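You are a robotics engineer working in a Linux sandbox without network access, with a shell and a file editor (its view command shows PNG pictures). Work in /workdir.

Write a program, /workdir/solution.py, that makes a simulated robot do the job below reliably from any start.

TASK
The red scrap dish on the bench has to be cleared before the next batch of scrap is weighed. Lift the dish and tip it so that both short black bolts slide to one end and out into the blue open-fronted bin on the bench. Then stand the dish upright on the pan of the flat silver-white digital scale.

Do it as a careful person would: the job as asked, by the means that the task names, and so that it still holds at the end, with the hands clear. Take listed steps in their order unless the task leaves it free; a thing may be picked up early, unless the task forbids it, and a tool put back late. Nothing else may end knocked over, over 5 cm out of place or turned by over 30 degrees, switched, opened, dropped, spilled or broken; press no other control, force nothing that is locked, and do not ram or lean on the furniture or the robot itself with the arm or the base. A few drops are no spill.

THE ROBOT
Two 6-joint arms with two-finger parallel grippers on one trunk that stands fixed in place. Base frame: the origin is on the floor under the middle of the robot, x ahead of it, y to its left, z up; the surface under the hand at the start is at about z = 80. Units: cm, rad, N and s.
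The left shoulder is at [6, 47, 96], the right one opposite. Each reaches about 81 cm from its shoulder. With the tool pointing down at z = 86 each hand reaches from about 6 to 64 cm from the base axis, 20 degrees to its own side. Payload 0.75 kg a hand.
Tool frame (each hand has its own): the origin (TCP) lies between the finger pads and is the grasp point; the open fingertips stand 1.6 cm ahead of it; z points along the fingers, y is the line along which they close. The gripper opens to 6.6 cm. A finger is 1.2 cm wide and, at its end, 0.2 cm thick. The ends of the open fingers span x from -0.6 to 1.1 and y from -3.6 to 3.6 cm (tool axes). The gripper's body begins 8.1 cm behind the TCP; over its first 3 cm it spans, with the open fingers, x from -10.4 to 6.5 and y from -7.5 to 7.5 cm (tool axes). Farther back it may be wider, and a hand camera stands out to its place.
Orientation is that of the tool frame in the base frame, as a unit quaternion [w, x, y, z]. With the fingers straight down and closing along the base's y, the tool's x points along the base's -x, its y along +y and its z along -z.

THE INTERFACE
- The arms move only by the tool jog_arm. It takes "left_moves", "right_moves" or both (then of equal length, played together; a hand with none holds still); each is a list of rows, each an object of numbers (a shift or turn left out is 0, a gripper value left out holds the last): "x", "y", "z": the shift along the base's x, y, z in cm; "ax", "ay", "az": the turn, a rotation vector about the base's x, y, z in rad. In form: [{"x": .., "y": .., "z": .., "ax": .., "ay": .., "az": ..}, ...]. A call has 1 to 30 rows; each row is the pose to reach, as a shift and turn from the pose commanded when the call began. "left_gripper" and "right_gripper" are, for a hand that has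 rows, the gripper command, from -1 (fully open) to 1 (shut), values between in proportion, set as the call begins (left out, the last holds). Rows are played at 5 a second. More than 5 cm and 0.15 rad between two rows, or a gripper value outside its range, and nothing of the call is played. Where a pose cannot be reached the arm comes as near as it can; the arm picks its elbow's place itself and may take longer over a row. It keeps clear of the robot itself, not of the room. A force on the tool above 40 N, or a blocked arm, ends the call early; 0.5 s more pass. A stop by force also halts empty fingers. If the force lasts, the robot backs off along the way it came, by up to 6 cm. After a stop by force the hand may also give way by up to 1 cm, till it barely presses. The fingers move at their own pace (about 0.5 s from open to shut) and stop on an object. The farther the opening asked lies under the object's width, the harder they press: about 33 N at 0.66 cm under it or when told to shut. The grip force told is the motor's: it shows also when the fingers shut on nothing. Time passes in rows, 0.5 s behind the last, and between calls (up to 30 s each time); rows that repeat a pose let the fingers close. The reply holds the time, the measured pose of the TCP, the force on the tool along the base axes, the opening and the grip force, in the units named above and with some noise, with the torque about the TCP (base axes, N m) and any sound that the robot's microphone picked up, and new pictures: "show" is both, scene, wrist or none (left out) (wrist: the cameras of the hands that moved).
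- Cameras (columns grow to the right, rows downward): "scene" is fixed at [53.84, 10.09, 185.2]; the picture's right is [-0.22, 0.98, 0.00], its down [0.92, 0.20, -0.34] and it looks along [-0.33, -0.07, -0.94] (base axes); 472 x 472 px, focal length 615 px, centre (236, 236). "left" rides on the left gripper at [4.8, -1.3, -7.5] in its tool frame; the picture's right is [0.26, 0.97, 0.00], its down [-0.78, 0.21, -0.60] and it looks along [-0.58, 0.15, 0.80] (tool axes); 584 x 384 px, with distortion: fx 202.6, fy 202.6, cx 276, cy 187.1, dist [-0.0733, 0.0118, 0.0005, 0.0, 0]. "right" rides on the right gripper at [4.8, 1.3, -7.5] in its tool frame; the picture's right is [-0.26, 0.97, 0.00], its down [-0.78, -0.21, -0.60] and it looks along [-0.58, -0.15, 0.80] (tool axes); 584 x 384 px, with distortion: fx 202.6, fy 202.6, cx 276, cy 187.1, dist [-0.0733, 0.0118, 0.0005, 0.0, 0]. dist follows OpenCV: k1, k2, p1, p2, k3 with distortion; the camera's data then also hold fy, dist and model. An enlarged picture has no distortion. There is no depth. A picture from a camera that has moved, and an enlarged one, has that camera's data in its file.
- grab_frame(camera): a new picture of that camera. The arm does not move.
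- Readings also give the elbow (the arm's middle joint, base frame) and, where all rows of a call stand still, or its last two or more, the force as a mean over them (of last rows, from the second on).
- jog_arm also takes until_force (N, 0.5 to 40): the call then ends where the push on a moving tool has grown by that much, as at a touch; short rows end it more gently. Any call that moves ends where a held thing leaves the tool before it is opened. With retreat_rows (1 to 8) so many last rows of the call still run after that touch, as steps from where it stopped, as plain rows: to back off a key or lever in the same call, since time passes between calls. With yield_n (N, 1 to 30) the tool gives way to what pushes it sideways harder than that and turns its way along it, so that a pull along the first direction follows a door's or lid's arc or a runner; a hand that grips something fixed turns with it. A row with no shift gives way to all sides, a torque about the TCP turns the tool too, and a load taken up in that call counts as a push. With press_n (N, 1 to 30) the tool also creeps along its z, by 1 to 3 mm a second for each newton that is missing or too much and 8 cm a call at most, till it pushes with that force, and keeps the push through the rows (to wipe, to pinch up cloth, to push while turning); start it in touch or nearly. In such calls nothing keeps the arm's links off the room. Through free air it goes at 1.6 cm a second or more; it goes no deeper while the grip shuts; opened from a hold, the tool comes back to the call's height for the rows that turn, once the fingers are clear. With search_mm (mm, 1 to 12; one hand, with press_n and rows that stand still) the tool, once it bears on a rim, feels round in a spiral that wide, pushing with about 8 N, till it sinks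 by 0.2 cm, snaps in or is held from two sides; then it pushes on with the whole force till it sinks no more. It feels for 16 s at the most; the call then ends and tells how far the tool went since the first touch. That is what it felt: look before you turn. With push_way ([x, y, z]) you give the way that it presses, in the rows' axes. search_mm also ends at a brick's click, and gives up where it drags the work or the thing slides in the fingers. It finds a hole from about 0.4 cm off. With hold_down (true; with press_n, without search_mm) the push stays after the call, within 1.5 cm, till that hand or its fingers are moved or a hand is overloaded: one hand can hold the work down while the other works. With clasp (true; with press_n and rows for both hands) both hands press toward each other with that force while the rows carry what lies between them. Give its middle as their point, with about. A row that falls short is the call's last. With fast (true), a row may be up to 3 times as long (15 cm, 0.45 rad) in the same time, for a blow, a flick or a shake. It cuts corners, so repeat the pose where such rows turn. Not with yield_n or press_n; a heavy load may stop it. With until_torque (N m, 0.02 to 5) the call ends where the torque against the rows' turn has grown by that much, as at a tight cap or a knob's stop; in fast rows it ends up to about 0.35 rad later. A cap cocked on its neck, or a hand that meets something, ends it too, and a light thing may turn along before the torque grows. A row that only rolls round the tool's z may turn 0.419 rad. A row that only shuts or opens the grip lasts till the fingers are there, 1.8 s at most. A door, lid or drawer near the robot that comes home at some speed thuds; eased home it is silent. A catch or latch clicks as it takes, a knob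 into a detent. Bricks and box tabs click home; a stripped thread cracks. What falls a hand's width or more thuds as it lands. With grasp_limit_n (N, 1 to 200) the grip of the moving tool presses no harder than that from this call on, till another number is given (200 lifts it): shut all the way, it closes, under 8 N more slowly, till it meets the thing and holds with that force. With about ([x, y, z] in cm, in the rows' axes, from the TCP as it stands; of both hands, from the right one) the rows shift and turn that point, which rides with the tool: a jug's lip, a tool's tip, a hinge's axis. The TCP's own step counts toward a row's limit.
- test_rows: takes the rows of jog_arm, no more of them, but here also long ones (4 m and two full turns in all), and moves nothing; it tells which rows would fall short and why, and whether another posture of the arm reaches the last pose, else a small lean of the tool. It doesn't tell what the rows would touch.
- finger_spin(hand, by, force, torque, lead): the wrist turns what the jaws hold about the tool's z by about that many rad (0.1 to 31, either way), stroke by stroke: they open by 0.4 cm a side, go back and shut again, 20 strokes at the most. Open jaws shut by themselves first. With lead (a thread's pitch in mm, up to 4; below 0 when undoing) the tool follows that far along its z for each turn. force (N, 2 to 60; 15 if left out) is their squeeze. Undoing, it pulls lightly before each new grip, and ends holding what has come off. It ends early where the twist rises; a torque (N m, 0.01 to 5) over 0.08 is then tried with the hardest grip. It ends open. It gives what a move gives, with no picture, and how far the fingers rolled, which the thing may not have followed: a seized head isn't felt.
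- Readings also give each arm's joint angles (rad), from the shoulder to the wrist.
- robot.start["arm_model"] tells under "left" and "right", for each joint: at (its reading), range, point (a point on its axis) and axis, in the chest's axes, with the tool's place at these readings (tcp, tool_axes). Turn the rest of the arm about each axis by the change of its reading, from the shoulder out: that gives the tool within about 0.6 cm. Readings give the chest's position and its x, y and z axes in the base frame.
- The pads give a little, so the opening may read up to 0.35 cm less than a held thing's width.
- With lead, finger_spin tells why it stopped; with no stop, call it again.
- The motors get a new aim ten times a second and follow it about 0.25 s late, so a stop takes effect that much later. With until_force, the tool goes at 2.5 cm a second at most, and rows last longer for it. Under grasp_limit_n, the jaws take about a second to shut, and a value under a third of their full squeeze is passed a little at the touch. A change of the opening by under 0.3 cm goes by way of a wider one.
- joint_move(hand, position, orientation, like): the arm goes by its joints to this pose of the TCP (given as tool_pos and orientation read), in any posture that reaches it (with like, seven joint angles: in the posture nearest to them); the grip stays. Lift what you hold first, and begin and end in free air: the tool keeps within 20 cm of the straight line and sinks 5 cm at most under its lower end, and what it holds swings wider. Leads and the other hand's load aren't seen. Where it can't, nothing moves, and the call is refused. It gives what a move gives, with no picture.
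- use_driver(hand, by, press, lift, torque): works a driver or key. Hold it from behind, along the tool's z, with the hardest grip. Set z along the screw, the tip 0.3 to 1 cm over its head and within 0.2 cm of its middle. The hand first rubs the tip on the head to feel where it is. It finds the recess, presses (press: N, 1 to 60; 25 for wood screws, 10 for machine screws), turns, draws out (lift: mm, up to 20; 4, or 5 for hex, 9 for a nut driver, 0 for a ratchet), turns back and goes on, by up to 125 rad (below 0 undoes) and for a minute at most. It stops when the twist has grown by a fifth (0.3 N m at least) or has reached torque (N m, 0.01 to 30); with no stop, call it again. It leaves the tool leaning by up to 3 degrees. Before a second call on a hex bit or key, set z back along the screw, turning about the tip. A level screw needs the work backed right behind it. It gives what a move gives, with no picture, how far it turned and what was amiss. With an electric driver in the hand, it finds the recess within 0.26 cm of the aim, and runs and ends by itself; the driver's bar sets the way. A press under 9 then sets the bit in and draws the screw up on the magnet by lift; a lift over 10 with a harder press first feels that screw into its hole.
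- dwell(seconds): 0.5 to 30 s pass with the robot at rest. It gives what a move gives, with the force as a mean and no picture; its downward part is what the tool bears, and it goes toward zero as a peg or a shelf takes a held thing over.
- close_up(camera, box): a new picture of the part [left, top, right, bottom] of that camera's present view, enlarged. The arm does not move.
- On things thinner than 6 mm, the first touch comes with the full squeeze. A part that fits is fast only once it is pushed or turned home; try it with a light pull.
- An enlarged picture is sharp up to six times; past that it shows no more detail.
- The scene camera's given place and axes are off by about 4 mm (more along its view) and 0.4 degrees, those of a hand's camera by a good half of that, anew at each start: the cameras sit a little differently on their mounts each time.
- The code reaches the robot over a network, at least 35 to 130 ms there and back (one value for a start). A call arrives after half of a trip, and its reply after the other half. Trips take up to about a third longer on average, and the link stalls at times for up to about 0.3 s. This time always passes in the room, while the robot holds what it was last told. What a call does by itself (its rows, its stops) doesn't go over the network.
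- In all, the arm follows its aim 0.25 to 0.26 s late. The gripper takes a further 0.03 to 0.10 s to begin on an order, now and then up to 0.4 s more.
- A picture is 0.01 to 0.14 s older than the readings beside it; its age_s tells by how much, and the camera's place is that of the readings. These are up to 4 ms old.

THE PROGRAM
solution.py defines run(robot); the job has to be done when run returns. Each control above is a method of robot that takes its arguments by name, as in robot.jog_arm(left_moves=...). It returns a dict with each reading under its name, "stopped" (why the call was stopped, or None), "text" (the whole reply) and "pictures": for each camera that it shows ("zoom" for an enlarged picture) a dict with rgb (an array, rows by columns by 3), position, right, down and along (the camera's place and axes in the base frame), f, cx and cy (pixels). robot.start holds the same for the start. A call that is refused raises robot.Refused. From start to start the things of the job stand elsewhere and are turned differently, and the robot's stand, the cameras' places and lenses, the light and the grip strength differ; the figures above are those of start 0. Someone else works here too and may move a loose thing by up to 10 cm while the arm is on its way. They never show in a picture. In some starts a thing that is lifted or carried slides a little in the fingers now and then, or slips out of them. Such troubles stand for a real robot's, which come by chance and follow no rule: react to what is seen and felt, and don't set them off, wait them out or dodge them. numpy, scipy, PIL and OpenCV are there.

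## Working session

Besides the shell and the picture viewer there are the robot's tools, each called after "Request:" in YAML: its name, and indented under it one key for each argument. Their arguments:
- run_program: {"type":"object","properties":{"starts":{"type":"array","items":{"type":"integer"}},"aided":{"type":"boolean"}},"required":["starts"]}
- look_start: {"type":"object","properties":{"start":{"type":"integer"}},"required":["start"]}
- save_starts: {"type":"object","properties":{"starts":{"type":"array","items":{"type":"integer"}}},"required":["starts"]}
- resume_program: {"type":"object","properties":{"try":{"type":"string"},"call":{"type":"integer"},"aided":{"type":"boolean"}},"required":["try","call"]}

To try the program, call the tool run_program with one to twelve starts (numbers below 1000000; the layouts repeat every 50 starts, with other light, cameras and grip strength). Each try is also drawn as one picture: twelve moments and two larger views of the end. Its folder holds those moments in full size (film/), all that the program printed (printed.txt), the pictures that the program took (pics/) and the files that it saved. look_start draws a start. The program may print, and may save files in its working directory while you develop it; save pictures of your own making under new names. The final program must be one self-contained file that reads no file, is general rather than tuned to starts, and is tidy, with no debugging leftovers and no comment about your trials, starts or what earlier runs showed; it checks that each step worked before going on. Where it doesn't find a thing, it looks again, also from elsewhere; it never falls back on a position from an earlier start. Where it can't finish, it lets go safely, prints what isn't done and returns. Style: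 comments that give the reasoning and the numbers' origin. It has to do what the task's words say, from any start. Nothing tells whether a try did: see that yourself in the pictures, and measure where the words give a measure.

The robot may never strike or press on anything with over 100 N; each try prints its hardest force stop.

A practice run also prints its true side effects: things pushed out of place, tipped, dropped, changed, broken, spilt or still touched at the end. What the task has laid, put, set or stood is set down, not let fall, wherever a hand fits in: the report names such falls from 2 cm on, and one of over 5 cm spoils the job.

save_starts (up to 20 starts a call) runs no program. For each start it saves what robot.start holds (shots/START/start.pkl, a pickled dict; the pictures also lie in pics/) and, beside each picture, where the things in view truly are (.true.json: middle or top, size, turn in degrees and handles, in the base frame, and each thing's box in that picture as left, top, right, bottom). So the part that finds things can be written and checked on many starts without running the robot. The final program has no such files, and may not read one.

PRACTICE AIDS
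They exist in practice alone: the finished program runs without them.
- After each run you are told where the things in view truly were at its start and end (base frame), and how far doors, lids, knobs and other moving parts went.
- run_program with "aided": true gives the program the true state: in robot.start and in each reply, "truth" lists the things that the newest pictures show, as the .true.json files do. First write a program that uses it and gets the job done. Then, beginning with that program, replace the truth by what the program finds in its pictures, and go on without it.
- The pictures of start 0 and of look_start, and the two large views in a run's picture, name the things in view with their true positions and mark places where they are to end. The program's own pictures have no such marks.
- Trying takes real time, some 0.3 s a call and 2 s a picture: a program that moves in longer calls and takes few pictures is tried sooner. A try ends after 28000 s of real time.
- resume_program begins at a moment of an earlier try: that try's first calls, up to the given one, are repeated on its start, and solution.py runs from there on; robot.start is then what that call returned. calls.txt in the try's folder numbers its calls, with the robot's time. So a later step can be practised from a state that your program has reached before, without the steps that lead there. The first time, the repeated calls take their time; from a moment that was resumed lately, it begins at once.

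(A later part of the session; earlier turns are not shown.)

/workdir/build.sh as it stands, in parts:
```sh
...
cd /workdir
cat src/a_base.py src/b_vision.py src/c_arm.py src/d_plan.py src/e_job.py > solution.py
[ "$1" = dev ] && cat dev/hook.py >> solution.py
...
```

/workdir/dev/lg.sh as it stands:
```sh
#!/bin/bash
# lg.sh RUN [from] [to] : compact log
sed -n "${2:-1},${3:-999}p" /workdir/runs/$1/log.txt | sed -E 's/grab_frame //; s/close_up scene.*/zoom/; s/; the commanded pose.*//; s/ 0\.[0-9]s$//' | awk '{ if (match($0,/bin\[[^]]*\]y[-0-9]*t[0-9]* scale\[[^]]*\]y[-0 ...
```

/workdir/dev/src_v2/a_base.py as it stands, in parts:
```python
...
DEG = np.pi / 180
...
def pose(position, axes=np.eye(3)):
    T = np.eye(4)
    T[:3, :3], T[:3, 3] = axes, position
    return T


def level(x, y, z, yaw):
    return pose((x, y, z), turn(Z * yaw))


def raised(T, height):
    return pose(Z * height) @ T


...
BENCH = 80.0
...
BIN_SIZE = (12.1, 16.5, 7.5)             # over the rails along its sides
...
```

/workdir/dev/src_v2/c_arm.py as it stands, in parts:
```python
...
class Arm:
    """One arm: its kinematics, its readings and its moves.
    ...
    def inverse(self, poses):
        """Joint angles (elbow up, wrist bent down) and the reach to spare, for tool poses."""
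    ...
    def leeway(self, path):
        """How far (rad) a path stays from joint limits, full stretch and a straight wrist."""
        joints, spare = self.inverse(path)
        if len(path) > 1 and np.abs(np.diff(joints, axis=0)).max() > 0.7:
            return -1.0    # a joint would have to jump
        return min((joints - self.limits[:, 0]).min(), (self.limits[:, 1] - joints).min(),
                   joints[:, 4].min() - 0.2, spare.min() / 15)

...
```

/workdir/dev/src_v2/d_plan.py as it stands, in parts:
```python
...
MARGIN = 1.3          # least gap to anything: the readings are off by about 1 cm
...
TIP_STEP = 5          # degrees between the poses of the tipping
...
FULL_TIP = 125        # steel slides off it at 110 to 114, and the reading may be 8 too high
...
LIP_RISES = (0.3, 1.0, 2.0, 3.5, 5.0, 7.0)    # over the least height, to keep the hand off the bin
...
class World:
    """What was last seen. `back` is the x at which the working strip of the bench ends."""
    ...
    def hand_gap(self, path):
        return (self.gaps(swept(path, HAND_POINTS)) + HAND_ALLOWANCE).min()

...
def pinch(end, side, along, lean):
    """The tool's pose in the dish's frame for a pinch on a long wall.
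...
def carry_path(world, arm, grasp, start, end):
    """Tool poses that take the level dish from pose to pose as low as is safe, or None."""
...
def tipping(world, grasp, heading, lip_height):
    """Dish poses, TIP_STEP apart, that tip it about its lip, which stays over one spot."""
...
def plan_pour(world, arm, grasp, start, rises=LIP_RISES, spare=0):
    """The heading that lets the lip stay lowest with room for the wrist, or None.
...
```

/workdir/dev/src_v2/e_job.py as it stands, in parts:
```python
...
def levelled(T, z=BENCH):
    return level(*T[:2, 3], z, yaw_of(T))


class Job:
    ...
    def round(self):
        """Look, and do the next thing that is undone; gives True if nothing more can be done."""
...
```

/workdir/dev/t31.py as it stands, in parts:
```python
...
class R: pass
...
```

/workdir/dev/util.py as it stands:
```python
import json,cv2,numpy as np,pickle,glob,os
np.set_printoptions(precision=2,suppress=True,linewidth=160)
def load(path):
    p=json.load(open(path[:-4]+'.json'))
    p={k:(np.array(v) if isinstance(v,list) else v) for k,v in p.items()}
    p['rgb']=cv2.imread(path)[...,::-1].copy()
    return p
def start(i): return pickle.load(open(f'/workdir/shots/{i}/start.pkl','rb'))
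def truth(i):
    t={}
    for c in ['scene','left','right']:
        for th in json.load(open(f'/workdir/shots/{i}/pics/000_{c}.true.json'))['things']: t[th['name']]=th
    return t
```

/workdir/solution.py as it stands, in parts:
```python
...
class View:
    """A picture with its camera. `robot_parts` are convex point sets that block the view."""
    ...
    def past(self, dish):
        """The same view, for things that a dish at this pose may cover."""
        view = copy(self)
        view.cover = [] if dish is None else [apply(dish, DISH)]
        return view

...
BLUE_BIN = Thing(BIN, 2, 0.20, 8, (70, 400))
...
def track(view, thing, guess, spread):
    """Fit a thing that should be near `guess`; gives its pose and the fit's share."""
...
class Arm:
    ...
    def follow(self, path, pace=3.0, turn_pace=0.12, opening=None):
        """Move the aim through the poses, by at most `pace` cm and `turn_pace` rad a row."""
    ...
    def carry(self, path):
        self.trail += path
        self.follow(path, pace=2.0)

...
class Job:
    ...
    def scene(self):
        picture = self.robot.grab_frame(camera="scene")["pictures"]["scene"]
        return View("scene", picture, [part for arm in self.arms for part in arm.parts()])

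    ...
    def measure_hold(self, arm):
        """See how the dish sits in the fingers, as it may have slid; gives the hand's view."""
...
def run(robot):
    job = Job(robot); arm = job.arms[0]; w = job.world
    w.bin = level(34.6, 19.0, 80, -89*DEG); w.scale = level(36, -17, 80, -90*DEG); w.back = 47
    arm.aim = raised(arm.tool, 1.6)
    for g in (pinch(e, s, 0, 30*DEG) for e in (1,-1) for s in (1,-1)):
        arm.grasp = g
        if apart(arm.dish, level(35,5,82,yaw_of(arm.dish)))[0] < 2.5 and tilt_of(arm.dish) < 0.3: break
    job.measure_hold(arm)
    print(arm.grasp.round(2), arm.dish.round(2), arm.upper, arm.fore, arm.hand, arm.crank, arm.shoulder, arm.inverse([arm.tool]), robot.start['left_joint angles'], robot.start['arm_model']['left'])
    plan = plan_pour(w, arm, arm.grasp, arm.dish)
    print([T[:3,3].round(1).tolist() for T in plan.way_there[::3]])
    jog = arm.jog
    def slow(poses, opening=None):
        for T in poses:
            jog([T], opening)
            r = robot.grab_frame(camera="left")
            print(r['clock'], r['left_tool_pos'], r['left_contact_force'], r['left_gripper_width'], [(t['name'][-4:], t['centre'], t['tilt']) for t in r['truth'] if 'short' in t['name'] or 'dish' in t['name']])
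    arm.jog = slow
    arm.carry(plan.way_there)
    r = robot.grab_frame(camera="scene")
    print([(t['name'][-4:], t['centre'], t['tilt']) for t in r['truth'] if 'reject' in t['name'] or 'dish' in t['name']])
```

```bash
cd /workdir && cat > dev/t46.py <<'EOF'
from t31 import *
import time
r=R(); r.start=start(0); arm=Arm(r,'left')
w=World(); w.bin=level(34.6,19,80,-89*DEG); w.scale=level(36,-17,80,-90*DEG); w.back=47
g=pinch(1,1,0,30*DEG); d=level(34.5,5.23,82.18,91*DEG)
print(plan_pour(w,arm,g,d) is not None)
for heading in np.arange(0,360,10)*DEG:
    out=[]
    for rise in LIP_RISES:
        dishes=tipping(w,g,heading,BENCH+BIN_SIZE[2]+MARGIN+rise)
        path=[T@g for T in dishes[:FULL_TIP//TIP_STEP+1]]
        out.append((round(arm.leeway(path),2),round(w.hand_gap(path[::-5]),1),carry_path(w,arm,g,d,dishes[0]) is not None))
    if max(o[0] for o in out)>0: print(round(heading/DEG),[(float(a),float(b),c) for a,b,c in out])
EOF
cd dev && python3 t46.py
```

```text
True
30 [(0.02, -0.0, True), (0.02, -0.0, True), (0.01, 0.4, True), (-0.01, 1.5, True), (-0.02, 1.5, True), (-0.04, 1.5, True)]
40 [(0.15, 0.0, True), (0.14, 0.3, True), (0.14, 0.5, True), (0.12, 1.9, True), (0.11, 3.4, True), (0.1, 3.9, True)]
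50 [(0.27, 0.3, True), (0.27, 0.8, True), (0.26, 1.3, True), (0.25, 2.2, True), (0.24, 3.6, True), (0.22, 5.5, True)]
60 [(0.38, 1.9, True), (0.38, 1.9, True), (0.37, 1.9, True), (0.36, 2.7, True), (0.36, 3.9, True), (0.35, 5.7, True)]
70 [(0.38, 2.3, True), (0.4, 2.3, True), (0.43, 2.3, True), (0.47, 3.0, True), (0.44, 4.1, True), (0.38, 5.9, True)]
80 [(0.29, 2.5, True), (0.31, 2.5, True), (0.34, 2.5, True), (0.39, 3.1, True), (0.34, 4.2, True), (0.28, 5.9, True)]
90 [(0.2, 2.4, True), (0.22, 2.4, True), (0.25, 2.4, True), (0.29, 3.1, True), (0.25, 4.2, True), (0.18, 5.9, True)]
100 [(0.1, 1.3, True), (0.12, 1.3, True), (0.15, 1.3, True), (0.2, 2.3, True), (0.15, 3.6, True), (0.08, 5.5, True)]
110 [(0.01, -0.1, True), (0.03, -0.1, True), (0.06, 0.4, True), (0.11, 1.9, True), (0.06, 3.4, False), (-0.02, 5.4, False)]
120 [(-0.05, -0.9, True), (-0.03, -0.6, True), (-0.02, 0.4, True), (0.02, 1.8, False), (-0.03, 3.3, False), (-0.13, 5.3, False)]
150 [(0.02, -1.3, False), (0.02, -0.6, False), (-0.03, 0.4, False), (-0.12, 1.7, False), (-0.21, 3.1, False), (-0.24, 3.1, False)]
160 [(0.08, -1.3, False), (0.05, -0.6, False), (0.01, 0.4, False), (-0.07, 1.3, False), (-0.19, 1.3, False), (-0.22, 1.3, False)]
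170 [(0.11, -1.2, False), (0.1, -0.6, False), (0.08, 0.0, False), (0.02, 0.0, False), (-0.06, 0.0, False), (-0.19, 0.0, False)]
180 [(0.17, -1.3, False), (0.16, -0.6, False), (0.14, -0.5, False), (0.11, -0.5, False), (0.06, -0.5, False), (-0.04, -0.5, False)]
190 [(0.24, -1.3, False), (0.23, -1.3, False), (0.21, -1.3, False), (0.18, -1.3, False), (0.15, -1.3, False), (0.1, -1.3, False)]
200 [(0.34, -1.4, False), (0.33, -1.4, False), (0.31, -1.4, False), (0.28, -1.4, False), (0.24, -1.4, False), (0.19, -1.4, False)]
210 [(0.42, -0.8, False), (0.42, -0.7, False), (0.42, -0.7, False), (0.39, -0.7, False), (0.36, -0.7, False), (0.31, -0.7, False)]
220 [(0.32, 0.3, False), (0.31, 0.3, False), (0.31, 0.5, False), (0.3, 0.6, False), (0.3, 0.6, False), (0.29, 0.6, False)]
230 [(0.2, 1.2, True), (0.2, 1.2, True), (0.19, 1.3, True), (0.18, 2.2, True), (0.18, 2.5, True), (0.17, 2.5, True)]
240 [(0.07, 1.9, True), (0.07, 1.9, True), (0.07, 1.9, True), (0.06, 2.7, True), (0.05, 3.9, True), (0.04, 5.1, True)]
```

```bash
cd /workdir && cat > dev/t46.py <<'EOF'
from t31 import *
import time
r=R(); r.start=start(0); arm=Arm(r,'left'); print(arm.crank)
w=World(); w.bin=level(34.6,19,80,-89*DEG); w.scale=level(36,-17,80,-90*DEG); w.back=47
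def ortho(M): return pose(np.array(M)[:3,3],Rotation.from_matrix(np.array(M)[:3,:3]).as_matrix())
g=ortho([[ 0.86,0.03,0.51,-0.1],[0,-1,0.06,3.74],[0.51,-0.05,-0.86,2.56]])
d=ortho([[-.02,-.99,-.11,34.51],[1,-.01,-.02,5.23],[.02,-.11,.99,82.18]])
print(plan_pour(w,arm,g,d) is not None)
for heading in np.arange(60,100,10)*DEG:
    out=[]
    for rise in LIP_RISES:
        dishes=tipping(w,g,heading,BENCH+BIN_SIZE[2]+MARGIN+rise)
        path=[T@g for T in dishes[:FULL_TIP//TIP_STEP+1]]
        out.append((round(arm.leeway(path),2),round(w.hand_gap(path[::-5]),1),carry_path(w,arm,g,d,dishes[0]) is not None))
    if max(o[0] for o in out)>0: print(round(heading/DEG),[(float(a),float(b),c) for a,b,c in out])
print(arm.inverse([d@g]), arm.leeway([d@g]))
for h in (2,6,10,13,16): print(h, arm.inverse([raised(levelled(d),h)@g]), arm.leeway([raised(levelled(d),h)@g]))
EOF
cd dev && python3 t46.py
```

```text
0.19582382492490533
False
60 [(0.36, 1.6, False), (0.35, 1.6, False), (0.35, 1.7, False), (0.34, 2.6, False), (0.33, 3.9, False), (0.31, 5.8, False)]
70 [(0.41, 2.1, False), (0.43, 2.1, False), (0.45, 2.1, False), (0.42, 2.9, False), (0.38, 4.1, False), (0.32, 6.0, False)]
80 [(0.33, 2.3, False), (0.35, 2.3, False), (0.37, 2.4, False), (0.32, 3.1, False), (0.28, 4.3, False), (0.22, 6.1, False)]
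90 [(0.24, 2.3, False), (0.26, 2.3, False), (0.28, 2.4, False), (0.23, 3.1, False), (0.19, 4.3, False), (0.12, 6.1, False)]
(array([[ 1.14,  0.99,  0.79, -0.26,  1.85, -0.38]]), array([2.66])) 0.17757700400394422
2 (array([[ 1.11,  1.02,  0.72, -0.18,  1.91, -0.45]]), array([2.06])) 0.13743530873996215
6 (array([[ 1.11,  0.99,  0.65, -0.19,  2.01, -0.47]]), array([1.54])) 0.10251970644210028
10 (array([[ 1.11,  0.99,  0.51, -0.2 ,  2.15, -0.5 ]]), array([0.75])) 0.050045660746680196
13 (array([[ 1.11,  1.1 ,  0.2 , -0.24,  2.35, -0.56]]), array([-0.01])) -0.15021458459638293
16 (array([[ 1.11,  1.05,  0.2 , -0.25,  2.39, -0.57]]), array([-0.9])) -0.1957461016356561
```

```bash
cd /workdir && python3 - <<'EOF'
s=open('solution.py').read()
import re
s=re.sub(r"    print\(arm.grasp.round.*\n","",s)
s=s.replace("    job.measure_hold(arm)\n    plan = plan_pour","    job.measure_hold(arm)\n    w.bin = levelled(track(job.scene().past(arm.dish), BLUE_BIN, w.bin, View.standing)[0]); print(w.bin[:3,3])\n    while plan_pour(w, arm, arm.grasp, arm.dish) is None: w.bin[1,3] += 0.2\n    plan = plan_pour")
open('solution.py','w').write(s)
EOF
tail -25 solution.py | head -14
```

```text
    else:
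        print("Done: both bolts are in the bin and the dish stands on the scale.")

def run(robot):
    job = Job(robot); arm = job.arms[0]; w = job.world
    w.bin = level(34.6, 19.0, 80, -89*DEG); w.scale = level(36, -17, 80, -90*DEG); w.back = 47
    arm.aim = raised(arm.tool, 1.6)
    for g in (pinch(e, s, 0, 30*DEG) for e in (1,-1) for s in (1,-1)):
        arm.grasp = g
        if apart(arm.dish, level(35,5,82,yaw_of(arm.dish)))[0] < 2.5 and tilt_of(arm.dish) < 0.3: break
    job.measure_hold(arm)
    w.bin = levelled(track(job.scene().past(arm.dish), BLUE_BIN, w.bin, View.standing)[0]); print(w.bin[:3,3])
    while plan_pour(w, arm, arm.grasp, arm.dish) is None: w.bin[1,3] += 0.2
    plan = plan_pour(w, arm, arm.grasp, arm.dish)
```

Request:
resume_program:
  try: "037_start34"
  call: 20
  aided: true

```text
start 34: the program crashed; ended at 33 s after 4 calls; force stops 0; side effects: rejects dish is still touched; picture: runs/041_start34/film.png
truly, at the start (base frame, cm): scrap dish middle [35.0, 5.0, 81.5], turned -90.0 degrees; reject bin middle [34.6, 19.0, 83.7], turned -89.0 degrees; short reject bolt middle [35.0, 6.5, 81.6], turned -90.0 degrees; short reject bolt middle [35.0, 3.5, 81.6], turned -90.0 degrees; digital scale pan top [37.8, -17.0, 81.8], turned -90.0 degrees; digital scale tare button middle [27.4, -22.5, 81.9], slid to -0.0 (shut 0.0, open 0.2); digital scale middle [36.0, -17.0, 80.9], turned -90.0 degrees; flange bolt middle [54.5, 11.5, 82.6], turned -44.0 degrees; flange bolt middle [54.5, 16.0, 82.6], turned -67.0 degrees; flange bolt middle [54.5, 20.5, 82.6], turned -90.0 degrees; left nest clamp middle [60.5, -6.9, 88.2], turned to 0.0 degrees (shut 0.0, open 100.0); alignment pin middle [54.5, 3.5, 82.7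], turned -90.0 degrees; flange bolt middle [58.0, 11.5, 82.6], turned 25.0 degrees; alignment pin middle [54.5, 0.0, 82.7], turned -70.0 degrees; flange bolt middle [58.0, 16.0, 82.6], turned 2.0 degrees; flange bolt middle [58.0, 20.5, 82.6], turned -21.0 degrees
truly, at the end (base frame, cm): scrap dish middle [34.6, 5.3, 85.3], turned -90.0 degrees; reject bin middle [34.6, 19.0, 83.7], turned -89.0 degrees; short reject bolt middle [34.6, 6.8, 85.4], turned -90.0 degrees; digital scale pan top [37.8, -17.0, 81.8], turned -90.0 degrees; digital scale middle [36.0, -17.0, 80.9], turned -90.0 degrees; alignment pin middle [54.5, 3.5, 82.7], turned -90.0 degrees; flange bolt middle [54.5, 11.5, 82.6], turned -44.0 degrees; alignment pin middle [54.5, 0.0, 82.7], turned -70.0 degrees; flange bolt middle [54.5, 16.0, 82.6], turned -67.0 degrees; flange bolt middle [58.0, 11.5, 82.6], turned 25.0 degrees; flange bolt middle [54.5, 20.5, 82.6], turned -90.0 degrees; digital scale tare button middle [27.4, -22.5, 81.9], slid to -0.0 (shut 0.0, open 0.2); flange bolt middle [58.0, 16.0, 82.6], turned 2.0 degrees; bolt tray middle [58.0, 16.0, 81.8], turned -90.0 degrees; flange bolt middle [58.0, 20.5, 82.6], turned -21.0 degrees; left nest clamp middle [60.5, -6.9, 88.2], turned to 0.0 degrees (shut 0.0, open 100.0)
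truly, parts that move: digital scale tare button slides from 0 (shut) to 2 (open) mm: -0 at the start, -0 to -0 on the way, -0 at the end; left nest clamp turns from 0 (shut) to 100 (open) degrees: 0 at the start, 0 to 0 on the way, 0 at the end
[35.53905878 19.53345845 80.        ]
[[30.8, 5.1, 94.8], [29.6, 8.1, 95.6], [28.6, 10.8, 95.6], [28.0, 12.9, 95.6], [27.8, 14.4, 95.6], [28.2, 15.1, 95.6], [29.2, 15.2, 95.6], [30.6, 14.8, 95.6], [32.3, 14.2, 95.6]]
Traceback (most recent call last):
  File "solution.py", line 1404, in run
    arm.carry(plan.way_there)
    ~~~~~~~~~^^^^^^^^^^^^^^^^
  File "solution.py", line 640, in carry
    self.follow(path, pace=2.0)
    ~~~~~~~~~~~^^^^^^^^^^^^^^^^
  File "solution.py", line 633, in follow
    self.jog(rows[first:first + 30], opening)
    ~~~~~~~~^^^^^^^^^^^^^^^^^^^^^^^^^^^^^^^^^
  File "solution.py", line 1402, in slow
    print(r['clock'], r['left_tool_pos'], r['left_contact_force'], r['left_gripper_width'], [(t['name'][-4:], t['centre'], t['tilt']) for t in r['truth'] if 'short' in t['name'] or 'dish' in t['name']])
          ~^^^^^^^^^
KeyError: 'clock'
```

```bash
cd /workdir && sed -i "s/print(r\['clock'\], r\['left_tool_pos'\], r\['left_contact_force'\], r\['left_gripper_width'\],/q = arm.reading; print(q['left_tool_pos'], q['left_contact_force'], q['left_gripper_width'],/" solution.py && tail -8 solution.py
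```

```text
        for T in poses:
            jog([T], opening)
            r = robot.grab_frame(camera="left")
            q = arm.reading; print(q['left_tool_pos'], q['left_contact_force'], q['left_gripper_width'], [(t['name'][-4:], t['centre'], t['tilt']) for t in r['truth'] if 'short' in t['name'] or 'dish' in t['name']])
    arm.jog = slow
    arm.carry(plan.way_there)
    r = robot.grab_frame(camera="scene")
    print([(t['name'][-4:], t['centre'], t['tilt']) for t in r['truth'] if 'reject' in t['name'] or 'dish' in t['name']])
```

Request:
resume_program:
  try: "037_start34"
  call: 20
  aided: true

```text
start 34: the program ran to its end; ended at 44 s after 29 calls; force stops 0; side effects: reject bolt on the floor; rejects dish is still touched; picture: runs/042_start34/film.png
truly, at the start (base frame, cm): scrap dish middle [35.0, 5.0, 81.5], turned -90.0 degrees; reject bin middle [34.6, 19.0, 83.7], turned -89.0 degrees; short reject bolt middle [35.0, 6.5, 81.6], turned -90.0 degrees; short reject bolt middle [35.0, 3.5, 81.6], turned -90.0 degrees; digital scale pan top [37.8, -17.0, 81.8], turned -90.0 degrees; digital scale tare button middle [27.4, -22.5, 81.9], slid to -0.0 (shut 0.0, open 0.2); digital scale middle [36.0, -17.0, 80.9], turned -90.0 degrees; flange bolt middle [54.5, 11.5, 82.6], turned -44.0 degrees; flange bolt middle [54.5, 16.0, 82.6], turned -67.0 degrees; flange bolt middle [54.5, 20.5, 82.6], turned -90.0 degrees; left nest clamp middle [60.5, -6.9, 88.2], turned to 0.0 degrees (shut 0.0, open 100.0); alignment pin middle [54.5, 3.5, 82.7], turned -90.0 degrees; flange bolt middle [58.0, 11.5, 82.6], turned 25.0 degrees; alignment pin middle [54.5, 0.0, 82.7], turned -70.0 degrees; flange bolt middle [58.0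, 16.0, 82.6], turned 2.0 degrees; flange bolt middle [58.0, 20.5, 82.6], turned -21.0 degrees
truly, at the end (base frame, cm): scrap dish middle [36.2, 13.4, 93.3], turned -101.0 degrees; reject bin middle [34.6, 19.0, 83.7], turned -89.0 degrees; digital scale pan top [37.8, -17.0, 81.8], turned -90.0 degrees; flange bolt middle [54.5, 16.0, 82.6], turned -67.0 degrees; flange bolt middle [54.5, 11.5, 82.6], turned -44.0 degrees; flange bolt middle [54.5, 20.5, 82.6], turned -90.0 degrees; alignment pin middle [54.5, 3.5, 82.7], turned -90.0 degrees; flange bolt middle [58.0, 16.0, 82.6], turned 2.0 degrees; flange bolt middle [58.0, 11.5, 82.6], turned 25.0 degrees; bolt tray middle [58.0, 16.0, 81.8], turned -90.0 degrees; flange bolt middle [58.0, 20.5, 82.6], turned -21.0 degrees; alignment pin middle [54.5, 0.0, 82.7], turned -70.0 degrees; flange bolt middle [61.5, 16.0, 82.6], turned 71.0 degrees; flange bolt middle [61.5, 20.5, 82.6], turned 48.0 degrees; digital scale tare button middle [27.4, -22.5, 81.9], slid to -0.0 (shut 0.0, open 0.2); digital scale middle [36.0, -17.0, 80.9], turned -90.0 degrees
truly, parts that move: digital scale tare button slides from 0 (shut) to 2 (open) mm: -0 at the start, -0 to -0 on the way, -0 at the end; left nest clamp turns from 0 (shut) to 100 (open) degrees: 0 at the start, 0 to 0 on the way, 0 at the end
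[35.53905878 19.53345845 80.        ]
[[30.8, 5.1, 94.8], [29.6, 8.1, 95.6], [28.6, 10.8, 95.6], [28.0, 12.9, 95.6], [27.8, 14.4, 95.6], [28.2, 15.1, 95.6], [29.2, 15.2, 95.6], [30.6, 14.8, 95.6], [32.3, 14.2, 95.6]]
[30.65, 4.97, 86.08] [-1.0, 1.4, -8.4] 0.21 [('dish', [34.6, 5.3, 85.2], 2), ('bolt', [34.6, 6.8, 85.4], 2)]
[30.79, 4.91, 88.05] [-0.1, 0.1, -9.7] 0.21 [('dish', [34.7, 5.2, 87.1], 3), ('bolt', [34.7, 6.7, 87.3], 3)]
[30.86, 4.72, 90.55] [-3.6, 6.1, -5.7] 0.21 [('dish', [34.7, 5.0, 89.5], 4), ('bolt', [34.8, 6.6, 89.6], 4)]
[31.03, 4.53, 94.24] [-10.7, 24.8, -4.0] 0.24 [('dish', [34.9, 4.9, 92.8], 7), ('bolt', [36.9, 5.1, 99.5], 95)]
[30.69, 5.24, 94.08] [13.9, -30.3, 1.7] 0.19 [('dish', [34.5, 5.7, 92.4], 12), ('bolt', [37.0, 1.9, 91.6], 168)]
[30.12, 6.89, 94.65] [14.2, -27.3, 1.4] 0.19 [('dish', [33.9, 7.3, 92.8], 12), ('bolt', [36.3, 3.5, 92.0], 168)]
[29.44, 8.73, 94.84] [11.9, -24.1, 1.1] 0.19 [('dish', [33.1, 9.1, 93.0], 12), ('bolt', [35.6, 5.2, 92.2], 168)]
[28.63, 10.69, 95.04] [10.1, -22.8, 0.5] 0.19 [('dish', [32.4, 10.9, 93.3], 11), ('bolt', [34.7, 7.0, 92.5], 169)]
[28.21, 12.56, 95.15] [8.9, -19.9, 0.6] 0.19 [('dish', [31.9, 12.7, 93.4], 11), ('bolt', [34.2, 8.7, 92.6], 169)]
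[28.3, 14.39, 95.17] [8.9, -18.4, 0.0] 0.19 [('dish', [32.0, 14.5, 93.3], 11), ('bolt', [34.1, 10.4, 92.6], 169)]
[29.94, 14.74, 95.82] [-5.5, 8.1, -3.4] 0.19 [('dish', [33.6, 14.6, 94.0], 11), ('bolt', [35.6, 10.4, 93.3], 169)]
[31.86, 13.91, 96.21] [-9.2, 16.4, -4.4] 0.19 [('dish', [35.6, 13.6, 94.4], 9), ('bolt', [37.4, 9.3, 93.8], 171)]
[32.52, 13.74, 95.11] [-0.1, -0.9, 5.1] 0.19 [('dish', [36.2, 13.4, 93.3], 9), ('bolt', [38.0, 9.1, 92.7], 171)]
[('dish', [36.2, 13.4, 93.3], 9), (' bin', [34.6, 19.0, 83.7], 0)]
```

```bash
cd /workdir && sed -i "s/q = arm.reading; print(q\['left_tool_pos'\],/q = arm.reading; print(q['clock'], q['left_joint angles'], arm.inverse([T])[0].round(2).tolist(), arm.inverse([T])[1].round(1), q['left_tool_pos'],/" solution.py && W=200 dev/lg.sh 018_start103 55 75
```

```text
 = bin_moved False
 = find_scale [35.7,-22.3,80.0]y-90t0
 = scale_moved False
 29 l 5 t 37.2 [30.69,0.09,82.85] F [3.0,-4.0,5.5] q [0.73,0.53,2.06] w 2.4 0.0  
 30 left dish[34.2,0.9,81.5]y-90t0 bin[38.8,20.0,83.7]y61t0 scale[36.0,-22.0,80.9]y-90t0 b[[34.3,2.3,81.6],[34.2,-0.7,81.6]]
 = track dish [34.4,1.8,79.9]y95t5 1.00
 31 l 5 t 39.1 [30.69,0.07,82.8] F [0.1,-1.1,6.5] q [0.74,0.53,2.04] w 0.22 30.3  
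 32 l 5 t 40.7 [30.18,0.79,84.29] F [-1.3,1.5,-10.9] q [0.64,0.62,2.17] w 0.21 29.9  
 33 left dish[33.5,1.7,82.8]y-90t4  b[[33.7,3.1,83.0],[33.5,0.1,82.9]]
 = track dish [33.5,2.6,81.2]y95t6 1.00
 = measure_hold [-1.4,3.8,2.7] lean -32 roll 1 twist -0
 = take [-1.5,3.8,2.6] lean -30 roll -0 twist 0
> stand left
 34 l 4 t 42.7 [28.68,-2.74,86.48] F [-6.7,11.0,2.5] q [0.48,0.61,2.29] w 0.21 30.3  
 35 left dish[32.2,-2.3,84.8]y-95t11  b[[15.3,11.3,53.1],[32.2,1.5,83.6]]
 = track dish [32.4,-1.8,83.1]y90t12 1.00
 = measure_hold [-1.7,3.7,3.2] lean -18 roll 2 twist -1
 36 scene dish[32.2,-2.4,84.8]y-95t11  b[[10.0,12.4,5.5],[32.2,1.5,83.6]]
 = track bin [38.6,19.9,80.0]y61t0 1.00
 = bin_moved False
 = find_scale [35.7,-22.3,80.0]y-90t0
```

Request:
resume_program:
  try: "037_start34"
  call: 20
  aided: true

```text
start 34: the program ran to its end; ended at 45 s after 29 calls; force stops 0; side effects: rejects dish is still touched; picture: runs/043_start34/film.png
truly, at the start (base frame, cm): scrap dish middle [35.0, 5.0, 81.5], turned -90.0 degrees; reject bin middle [34.6, 19.0, 83.7], turned -89.0 degrees; short reject bolt middle [35.0, 6.5, 81.6], turned -90.0 degrees; short reject bolt middle [35.0, 3.5, 81.6], turned -90.0 degrees; digital scale pan top [37.8, -17.0, 81.8], turned -90.0 degrees; digital scale tare button middle [27.4, -22.5, 81.9], slid to -0.0 (shut 0.0, open 0.2); digital scale middle [36.0, -17.0, 80.9], turned -90.0 degrees; flange bolt middle [54.5, 11.5, 82.6], turned -44.0 degrees; flange bolt middle [54.5, 16.0, 82.6], turned -67.0 degrees; flange bolt middle [54.5, 20.5, 82.6], turned -90.0 degrees; left nest clamp middle [60.5, -6.9, 88.2], turned to 0.0 degrees (shut 0.0, open 100.0); alignment pin middle [54.5, 3.5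, 82.7], turned -90.0 degrees; flange bolt middle [58.0, 11.5, 82.6], turned 25.0 degrees; alignment pin middle [54.5, 0.0, 82.7], turned -70.0 degrees; flange bolt middle [58.0, 16.0, 82.6], turned 2.0 degrees; flange bolt middle [58.0, 20.5, 82.6], turned -21.0 degrees
truly, at the end (base frame, cm): scrap dish middle [36.2, 13.3, 93.4], turned -101.0 degrees; reject bin middle [34.6, 19.0, 83.7], turned -89.0 degrees; short reject bolt middle [28.2, 0.3, 80.7], turned 102.0 degrees; digital scale pan top [37.8, -17.0, 81.8], turned -90.0 degrees; flange bolt middle [54.5, 16.0, 82.6], turned -67.0 degrees; flange bolt middle [54.5, 11.5, 82.6], turned -44.0 degrees; flange bolt middle [54.5, 20.5, 82.6], turned -90.0 degrees; alignment pin middle [54.5, 3.5, 82.7], turned -90.0 degrees; flange bolt middle [58.0, 16.0, 82.6], turned 2.0 degrees; flange bolt middle [58.0, 11.5, 82.6], turned 25.0 degrees; bolt tray middle [58.0, 16.0, 81.8], turned -90.0 degrees; flange bolt middle [58.0, 20.5, 82.6], turned -21.0 degrees; alignment pin middle [54.5, 0.0, 82.7], turned -70.0 degrees; flange bolt middle [61.5, 16.0, 82.6], turned 71.0 degrees; flange bolt middle [61.5, 20.5, 82.6], turned 48.0 degrees; digital scale tare button middle [27.4, -22.5, 81.9], slid to -0.0 (shut 0.0, open 0.2)
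truly, parts that move: digital scale tare button slides from 0 (shut) to 2 (open) mm: -0 at the start, -0 to -0 on the way, -0 at the end; left nest clamp turns from 0 (shut) to 100 (open) degrees: 0 at the start, 0 to 0 on the way, 0 at the end
225, 2.053, -0.457] [[1.12, 0.96, 0.59, -0.23, 2.09, -0.47]] [1.2] [30.82, 4.71, 90.68] [-4.5, 8.4, -5.9] 0.21 [('dish', [34.7, 5.0, 89.7], 4), ('bolt', [34.7, 6.5, 89.8], 4)]
35.5 [1.112, 0.981, 0.0, 0.454, -0.22, 2.162, -0.499] [[1.11, 0.99, 0.47, -0.22, 2.18, -0.51]] [0.6] [31.01, 4.57, 94.25] [-10.9, 25.7, -4.9] 0.23 [('dish', [34.9, 4.9, 92.9], 6), ('bolt', [37.5, 5.5, 99.0], 81)]
36.6 [1.107, 0.967, 0.0, 0.494, -0.209, 2.173, -0.504] [[1.11, 0.94, 0.52, -0.21, 2.19, -0.52]] [0.8] [30.73, 5.23, 94.15] [0.8, -3.2, -6.1] 0.19 [('dish', [34.5, 5.6, 92.7], 8), ('bolt', [36.4, 2.3, 91.7], 72)]
37.8 [1.103, 0.826, 0.0, 0.749, -0.202, 2.063, -0.499] [[1.11, 0.79, 0.78, -0.21, 2.07, -0.51]] [2.6] [30.1, 6.99, 94.62] [15.3, -29.3, 1.5] 0.19 [('dish', [33.9, 7.3, 93.0], 9), ('bolt', [35.7, 3.9, 91.9], 72)]
38.7 [1.105, 0.719, 0.0, 0.941, -0.202, 1.976, -0.494] [[1.1, 0.69, 0.97, -0.21, 1.98, -0.5]] [4.5] [29.4, 8.74, 94.77] [11.9, -24.0, 0.9] 0.19 [('dish', [33.1, 9.1, 93.1], 9), ('bolt', [34.9, 5.7, 92.1], 72)]
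39.7 [1.1, 0.621, 0.0, 1.107, -0.201, 1.904, -0.497] [[1.1, 0.6, 1.13, -0.21, 1.91, -0.51]] [6.4] [28.69, 10.74, 94.97] [10.2, -22.9, 0.4] 0.19 [('dish', [32.4, 11.0, 93.3], 9), ('bolt', [34.2, 7.5, 92.3], 72)]
40.7 [1.096, 0.541, 0.0, 1.241, -0.213, 1.841, -0.511] [[1.1, 0.52, 1.26, -0.22, 1.85, -0.52]] [8.3] [28.26, 12.62, 95.12] [9.3, -19.6, 0.5] 0.19 [('dish', [32.0, 12.7, 93.5], 8), ('bolt', [33.6, 9.3, 92.5], 72), ('bolt', [28.2, 0.3, 80.7], 73)]
41.6 [1.084, 0.48, 0.0, 1.339, -0.232, 1.794, -0.552] [[1.09, 0.46, 1.36, -0.24, 1.8, -0.56]] [10.] [28.33, 14.38, 95.19] [8.9, -18.5, 0.0] 0.19 [('dish', [32.0, 14.4, 93.5], 8), ('bolt', [33.5, 10.9, 92.5], 72), ('bolt', [28.2, 0.3, 80.7], 73)]
42.5 [1.056, 0.476, 0.0, 1.321, -0.257, 1.787, -0.627] [[1.06, 0.49, 1.32, -0.28, 1.8, -0.64]] [9.4] [29.95, 14.77, 95.73] [-5.0, 7.2, -3.9] 0.19 [('dish', [33.6, 14.6, 94.1], 8), ('bolt', [35.0, 11.0, 93.2], 73), ('bolt', [28.2, 0.3, 80.7], 73)]
43.4 [1.037, 0.513, 0.0, 1.239, -0.281, 1.799, -0.682] [[1.04, 0.53, 1.24, -0.3, 1.81, -0.69]] [8.1] [31.82, 13.93, 96.27] [-8.7, 16.0, -4.3] 0.19 [('dish', [35.5, 13.6, 94.6], 7), ('bolt', [36.8, 9.9, 93.8], 74)]
44.4 [1.028, 0.536, 0.0, 1.237, -0.286, 1.768, -0.688] [[1.03, 0.56, 1.25, -0.3, 1.78, -0.69]] [8.3] [32.55, 13.67, 95.11] [-0.2, -0.8, 5.4] 0.19 [('dish', [36.2, 13.3, 93.4], 6), ('bolt', [37.5, 9.6, 92.6], 74)]
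[('dish', [36.2, 13.3, 93.4], 6), (' bin', [34.6, 19.0, 83.7], 0), ('bolt', [28.2, 0.3, 80.7], 73)]
```

```bash
cd /workdir && python3 - <<'EOF'
s=open('solution.py').read()
s=s.replace("    arm.carry(plan.way_there)\n    r = robot","    a = pose((-4, 1, 1)) @ arm.aim\n    arm.carry([a, pose((-5, 3, 13)) @ a])\n    r = robot")
s=s.replace("print(q['clock'], q['left_joint angles'], arm.inverse([T])[0].round(2).tolist(), arm.inverse([T])[1].round(1), q['left_tool_pos'],","print(q['clock'], arm.inverse([T])[1].round(1), q['left_tool_pos'],")
s=s.replace("    print([T[:3,3].round(1).tolist() for T in plan.way_there[::3]])\n","")
open('solution.py','w').write(s)
EOF
```

```text
(no output)
```

Request:
resume_program:
  try: "037_start34"
  call: 20
  aided: true

```text
start 34: the program ran to its end; ended at 41 s after 23 calls; force stops 0; side effects: rejects dish is still touched; picture: runs/044_start34/film.png
truly, at the start (base frame, cm): scrap dish middle [35.0, 5.0, 81.5], turned -90.0 degrees; reject bin middle [34.6, 19.0, 83.7], turned -89.0 degrees; short reject bolt middle [35.0, 6.5, 81.6], turned -90.0 degrees; short reject bolt middle [35.0, 3.5, 81.6], turned -90.0 degrees; digital scale pan top [37.8, -17.0, 81.8], turned -90.0 degrees; digital scale tare button middle [27.4, -22.5, 81.9], slid to -0.0 (shut 0.0, open 0.2); digital scale middle [36.0, -17.0, 80.9], turned -90.0 degrees; flange bolt middle [54.5, 11.5, 82.6], turned -44.0 degrees; flange bolt middle [54.5, 16.0, 82.6], turned -67.0 degrees; flange bolt middle [54.5, 20.5, 82.6], turned -90.0 degrees; left nest clamp middle [60.5, -6.9, 88.2], turned to 0.0 degrees (shut 0.0, open 100.0); alignment pin middle [54.5, 3.5, 82.7], turned -90.0 degrees; flange bolt middle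 [58.0, 11.5, 82.6], turned 25.0 degrees; alignment pin middle [54.5, 0.0, 82.7], turned -70.0 degrees; flange bolt middle [58.0, 16.0, 82.6], turned 2.0 degrees; flange bolt middle [58.0, 20.5, 82.6], turned -21.0 degrees
truly, at the end (base frame, cm): scrap dish middle [26.0, 9.0, 97.8], turned -90.0 degrees; reject bin middle [34.6, 19.0, 83.7], turned -89.0 degrees; short reject bolt middle [27.8, 5.2, 96.6], turned -94.0 degrees; short reject bolt middle [32.8, -6.6, 81.2], turned -78.0 degrees; digital scale pan top [37.8, -17.0, 81.8], turned -90.0 degrees; digital scale tare button middle [27.4, -22.5, 81.9], slid to -0.0 (shut 0.0, open 0.2); digital scale middle [36.0, -17.0, 80.9], turned -90.0 degrees; flange bolt middle [54.5, 11.5, 82.6], turned -44.0 degrees; flange bolt middle [54.5, 16.0, 82.6], turned -67.0 degrees; alignment pin middle [54.5, 3.5, 82.7], turned -90.0 degrees; alignment pin middle [54.5, 0.0, 82.7], turned -70.0 degrees; flange bolt middle [54.5, 20.5, 82.6], turned -90.0 degrees; flange bolt middle [58.0, 11.5, 82.6], turned 25.0 degrees; flange bolt middle [58.0, 16.0, 82.6], turned 2.0 degrees; bolt tray middle [58.0, 16.0, 81.8], turned -90.0 degrees; flange bolt middle [58.0, 20.5, 82.6], turned -21.0 degrees
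truly, parts that move: digital scale tare button slides from 0 (shut) to 2 (open) mm: -0 at the start, -0 to -0 on the way, -0 at the end; left nest clamp turns from 0 (shut) to 100 (open) degrees: 0 at the start, 0 to 0 on the way, 0 at the end
[35.53905878 19.53345845 80.        ]
32.9 [3.6] [29.15, 5.4, 85.05] [11.3, -25.9, -3.8] 0.21 [('dish', [33.1, 5.8, 84.2], 2), ('bolt', [33.1, 7.3, 84.4], 2)]
33.9 [4.6] [27.44, 5.83, 85.63] [10.2, -24.4, -3.9] 0.21 [('dish', [31.4, 6.2, 84.8], 2), ('bolt', [31.4, 7.7, 85.0], 2)]
34.8 [5.1] [26.47, 5.99, 86.92] [9.7, -21.8, -4.5] 0.21 [('dish', [30.4, 6.3, 86.1], 2), ('bolt', [30.5, 7.8, 86.3], 2)]
35.7 [5.4] [25.82, 6.39, 88.84] [9.8, -22.1, -3.0] 0.21 [('dish', [29.8, 6.7, 88.1], 2), ('bolt', [29.8, 8.2, 88.2], 2)]
36.6 [5.6] [25.17, 6.65, 90.52] [9.0, -21.5, -3.1] 0.7 [('dish', [28.7, 7.4, 88.1], 23), ('bolt', [29.5, 8.6, 88.0], 64)]
37.5 [5.8] [24.53, 6.98, 92.34] [8.5, -21.9, -2.4] 0.21 [('dish', [28.5, 7.4, 91.1], 10), ('bolt', [30.3, 3.6, 90.1], 72)]
38.4 [5.9] [23.91, 7.3, 94.08] [7.4, -22.1, -1.7] 0.21 [('dish', [27.9, 7.8, 92.9], 10), ('bolt', [29.7, 4.0, 91.8], 73)]
39.3 [5.9] [23.23, 7.68, 95.83] [7.0, -16.8, -2.3] 0.21 [('dish', [27.2, 8.1, 94.6], 10), ('bolt', [29.0, 4.4, 93.5], 73)]
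40.2 [5.9] [22.64, 8.13, 97.45] [3.4, -9.6, -5.0] 0.21 [('dish', [26.6, 8.6, 96.3], 10), ('bolt', [28.4, 4.8, 95.2], 73)]
41.1 [5.8] [22.0, 8.53, 98.98] [0.4, 0.4, -8.1] 0.21 [('dish', [26.0, 9.0, 97.8], 11), ('bolt', [27.8, 5.2, 96.6], 73)]
[('dish', [26.0, 9.0, 97.8], 11), (' bin', [34.6, 19.0, 83.7], 0), ('bolt', [27.8, 5.2, 96.6], 73), ('bolt', [32.8, -6.6, 81.2], 180)]
```

```bash
cd /workdir && cat > dev/exp4.py <<'EOF'

LIMIT = 28
def run(robot):
    job = Job(robot); arm = job.arms[0]
    arm.aim = raised(arm.tool, -0.5)
    r = robot.jog_arm(left_moves=[{}] * 8, left_gripper=1, **({'grasp_limit_n': LIMIT} if LIMIT else {}))
    print(r['clock'], r['left_gripper_width'], r['left_gripper_force'])
    arm.follow([raised(arm.aim, 4.3)], pace=1.0)
    def show():
        r = robot.grab_frame(camera="scene"); q = arm.reading
        print(q['clock'], q['left_gripper_width'], q['left_gripper_force'], [(t['name'][-4:], t['centre'], t['tilt']) for t in r['truth'] if 'short' in t['name'] or 'dish' in t['name']])
    show()
    a = pose((-4, 1, 1)) @ arm.aim
    arm.carry([a, pose((-1, 1, 10)) @ a, pose((3, 9, 10)) @ a])
    robot.dwell(seconds=1.0)
    show()
    r = robot.grab_frame(camera="left")
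    print([(t['name'][-4:], t['centre'], t['tilt']) for t in r['truth'] if 'short' in t['name'] or 'dish' in t['name']])
EOF
cat dev/solution_037.py dev/exp4.py > solution.py
```

```text
(no output)
```

Request:
resume_program:
  try: "037_start34"
  call: 16
  aided: true

```text
start 34: the program ran to its end; ended at 36 s after 7 calls; force stops 0; side effects: rejects dish is still touched; picture: runs/045_start34/film.png
truly, at the start (base frame, cm): scrap dish middle [35.0, 5.0, 81.5], turned -90.0 degrees; reject bin middle [34.6, 19.0, 83.7], turned -89.0 degrees; short reject bolt middle [35.0, 6.5, 81.6], turned -90.0 degrees; short reject bolt middle [35.0, 3.5, 81.6], turned -90.0 degrees; digital scale pan top [37.8, -17.0, 81.8], turned -90.0 degrees; digital scale tare button middle [27.4, -22.5, 81.9], slid to -0.0 (shut 0.0, open 0.2); digital scale middle [36.0, -17.0, 80.9], turned -90.0 degrees; flange bolt middle [54.5, 11.5, 82.6], turned -44.0 degrees; flange bolt middle [54.5, 16.0, 82.6], turned -67.0 degrees; flange bolt middle [54.5, 20.5, 82.6], turned -90.0 degrees; left nest clamp middle [60.5, -6.9, 88.2], turned to 0.0 degrees (shut 0.0, open 100.0); alignment pin middle [54.5, 3.5, 82.7], turned -90.0 degrees; flange bolt middle [58.0, 11.5, 82.6], turned 25.0 degrees; alignment pin middle [54.5, 0.0, 82.7], turned -70.0 degrees; flange bolt middle [58.0, 16.0, 82.6], turned 2.0 degrees; flange bolt middle [58.0, 20.5, 82.6], turned -21.0 degrees
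truly, at the end (base frame, cm): scrap dish middle [33.7, 14.8, 95.4], turned -90.0 degrees; reject bin middle [34.6, 19.0, 83.7], turned -89.0 degrees; short reject bolt middle [33.8, 11.0, 94.4], turned 96.0 degrees; short reject bolt middle [24.4, -3.8, 80.9], turned -145.0 degrees; digital scale pan top [37.8, -17.0, 81.8], turned -90.0 degrees; flange bolt middle [54.5, 16.0, 82.6], turned -67.0 degrees; flange bolt middle [54.5, 11.5, 82.6], turned -44.0 degrees; flange bolt middle [54.5, 20.5, 82.6], turned -90.0 degrees; alignment pin middle [54.5, 3.5, 82.7], turned -90.0 degrees; flange bolt middle [58.0, 16.0, 82.6], turned 2.0 degrees; flange bolt middle [58.0, 11.5, 82.6], turned 25.0 degrees; flange bolt middle [58.0, 20.5, 82.6], turned -21.0 degrees; bolt tray middle [58.0, 16.0, 81.8], turned -90.0 degrees; alignment pin middle [54.5, 0.0, 82.7], turned -70.0 degrees; digital scale tare button middle [27.4, -22.5, 81.9], slid to -0.0 (shut 0.0, open 0.2); flange bolt middle [61.5, 16.0, 82.6], turned 71.0 degrees
truly, parts that move: digital scale tare button slides from 0 (shut) to 2 (open) mm: -0 at the start, -0 to -0 on the way, -0 at the end; left nest clamp turns from 0 (shut) to 100 (open) degrees: 0 at the start, 0 to 0 on the way, 0 at the end
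29.9 0.19 32.7
31.5 0.19 33.1 [('dish', [34.5, 5.4, 83.5], 2), ('bolt', [34.5, 7.0, 83.7], 2), ('bolt', [34.5, 4.0, 83.6], 2)]
34.6 0.19 33.0 [('dish', [33.7, 14.8, 95.4], 7), ('bolt', [33.8, 11.0, 94.4], 75), ('bolt', [24.4, -3.8, 80.9], 99)]
[('dish', [33.7, 14.8, 95.4], 7), ('bolt', [33.8, 11.0, 94.4], 75), ('bolt', [24.4, -3.8, 80.9], 99)]
```

```bash
cd /workdir && sed -i 's/^LIMIT = 28/LIMIT = 14/' solution.py; grep -h -m3 -A3 "> take" runs/019_start119/log.txt | head -3; grep -h " w 0\.[12]" runs/019_start*/log.txt | awk '{print $(NF)}' | sort -n | awk '{a[NR]=$1} END{print a[1],a[int(NR/4)],a[int(NR/2)],a[int(NR*3/4)],a[NR]}'
```

```text
> take right
    5 r 14 t 18.9 [30.13, -2.0, 90.77] F [-3.8, -4.9, 3.7] q [0.41, 0.71, 2.28] w 2.45 0.1  
    6 grab_frame right dish[35.0, 0.0, 81.5]y-90t0 bin[42.9, 15.7, 83.7]y3t0 scale[36.0, -22.0, 80.9]y-90t0 b[[35.0, 1.5, 81.6], [35.0, -1.5, 81.6]]
thud'] 13.0 14.0 14.5 16.9
```

Request:
resume_program:
  try: "037_start34"
  call: 16
  aided: true

```text
start 34: the program ran to its end; ended at 37 s after 7 calls; force stops 0; side effects: reject bolt on the floor; rejects dish is still touched; picture: runs/046_start34/film.png
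truly, at the start (base frame, cm): scrap dish middle [35.0, 5.0, 81.5], turned -90.0 degrees; reject bin middle [34.6, 19.0, 83.7], turned -89.0 degrees; short reject bolt middle [35.0, 6.5, 81.6], turned -90.0 degrees; short reject bolt middle [35.0, 3.5, 81.6], turned -90.0 degrees; digital scale pan top [37.8, -17.0, 81.8], turned -90.0 degrees; digital scale tare button middle [27.4, -22.5, 81.9], slid to -0.0 (shut 0.0, open 0.2); digital scale middle [36.0, -17.0, 80.9], turned -90.0 degrees; flange bolt middle [54.5, 11.5, 82.6], turned -44.0 degrees; flange bolt middle [54.5, 16.0, 82.6], turned -67.0 degrees; flange bolt middle [54.5, 20.5, 82.6], turned -90.0 degrees; left nest clamp middle [60.5, -6.9, 88.2], turned to 0.0 degrees (shut 0.0, open 100.0); alignment pin middle [54.5, 3.5, 82.7], turned -90.0 degrees; flange bolt middle [58.0, 11.5, 82.6], turned 25.0 degrees; alignment pin middle [54.5, 0.0, 82.7], turned -70.0 degrees; flange bolt middle [58.0, 16.0, 82.6], turned 2.0 degrees; flange bolt middle [58.0, 20.5, 82.6], turned -21.0 degrees
truly, at the end (base frame, cm): scrap dish middle [33.7, 14.8, 95.3], turned -90.0 degrees; reject bin middle [34.6, 19.0, 83.7], turned -89.0 degrees; digital scale pan top [37.8, -17.0, 81.8], turned -90.0 degrees; flange bolt middle [54.5, 16.0, 82.6], turned -67.0 degrees; flange bolt middle [54.5, 11.5, 82.6], turned -44.0 degrees; flange bolt middle [54.5, 20.5, 82.6], turned -90.0 degrees; alignment pin middle [54.5, 3.5, 82.7], turned -90.0 degrees; flange bolt middle [58.0, 16.0, 82.6], turned 2.0 degrees; flange bolt middle [58.0, 11.5, 82.6], turned 25.0 degrees; flange bolt middle [58.0, 20.5, 82.6], turned -21.0 degrees; bolt tray middle [58.0, 16.0, 81.8], turned -90.0 degrees; alignment pin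 middle [54.5, 0.0, 82.7], turned -70.0 degrees; digital scale tare button middle [27.4, -22.5, 81.9], slid to -0.0 (shut 0.0, open 0.2); flange bolt middle [61.5, 16.0, 82.6], turned 71.0 degrees; flange bolt middle [61.5, 20.5, 82.6], turned 48.0 degrees; digital scale middle [36.0, -17.0, 80.9], turned -90.0 degrees
truly, parts that move: digital scale tare button slides from 0 (shut) to 2 (open) mm: -0 at the start, -0 to -0 on the way, -0 at the end; left nest clamp turns from 0 (shut) to 100 (open) degrees: 0 at the start, 0 to 0 on the way, 0 at the end
30.1 0.25 12.8
31.7 0.23 12.9 [('dish', [34.4, 5.5, 83.3], 2), ('bolt', [34.5, 6.9, 83.5], 2), ('bolt', [34.4, 3.9, 83.4], 2)]
35.3 0.23 13.8 [('dish', [33.7, 14.8, 95.3], 9), ('bolt', [33.4, 11.5, 94.6], 104)]
[('dish', [33.7, 14.8, 95.3], 9)]
```

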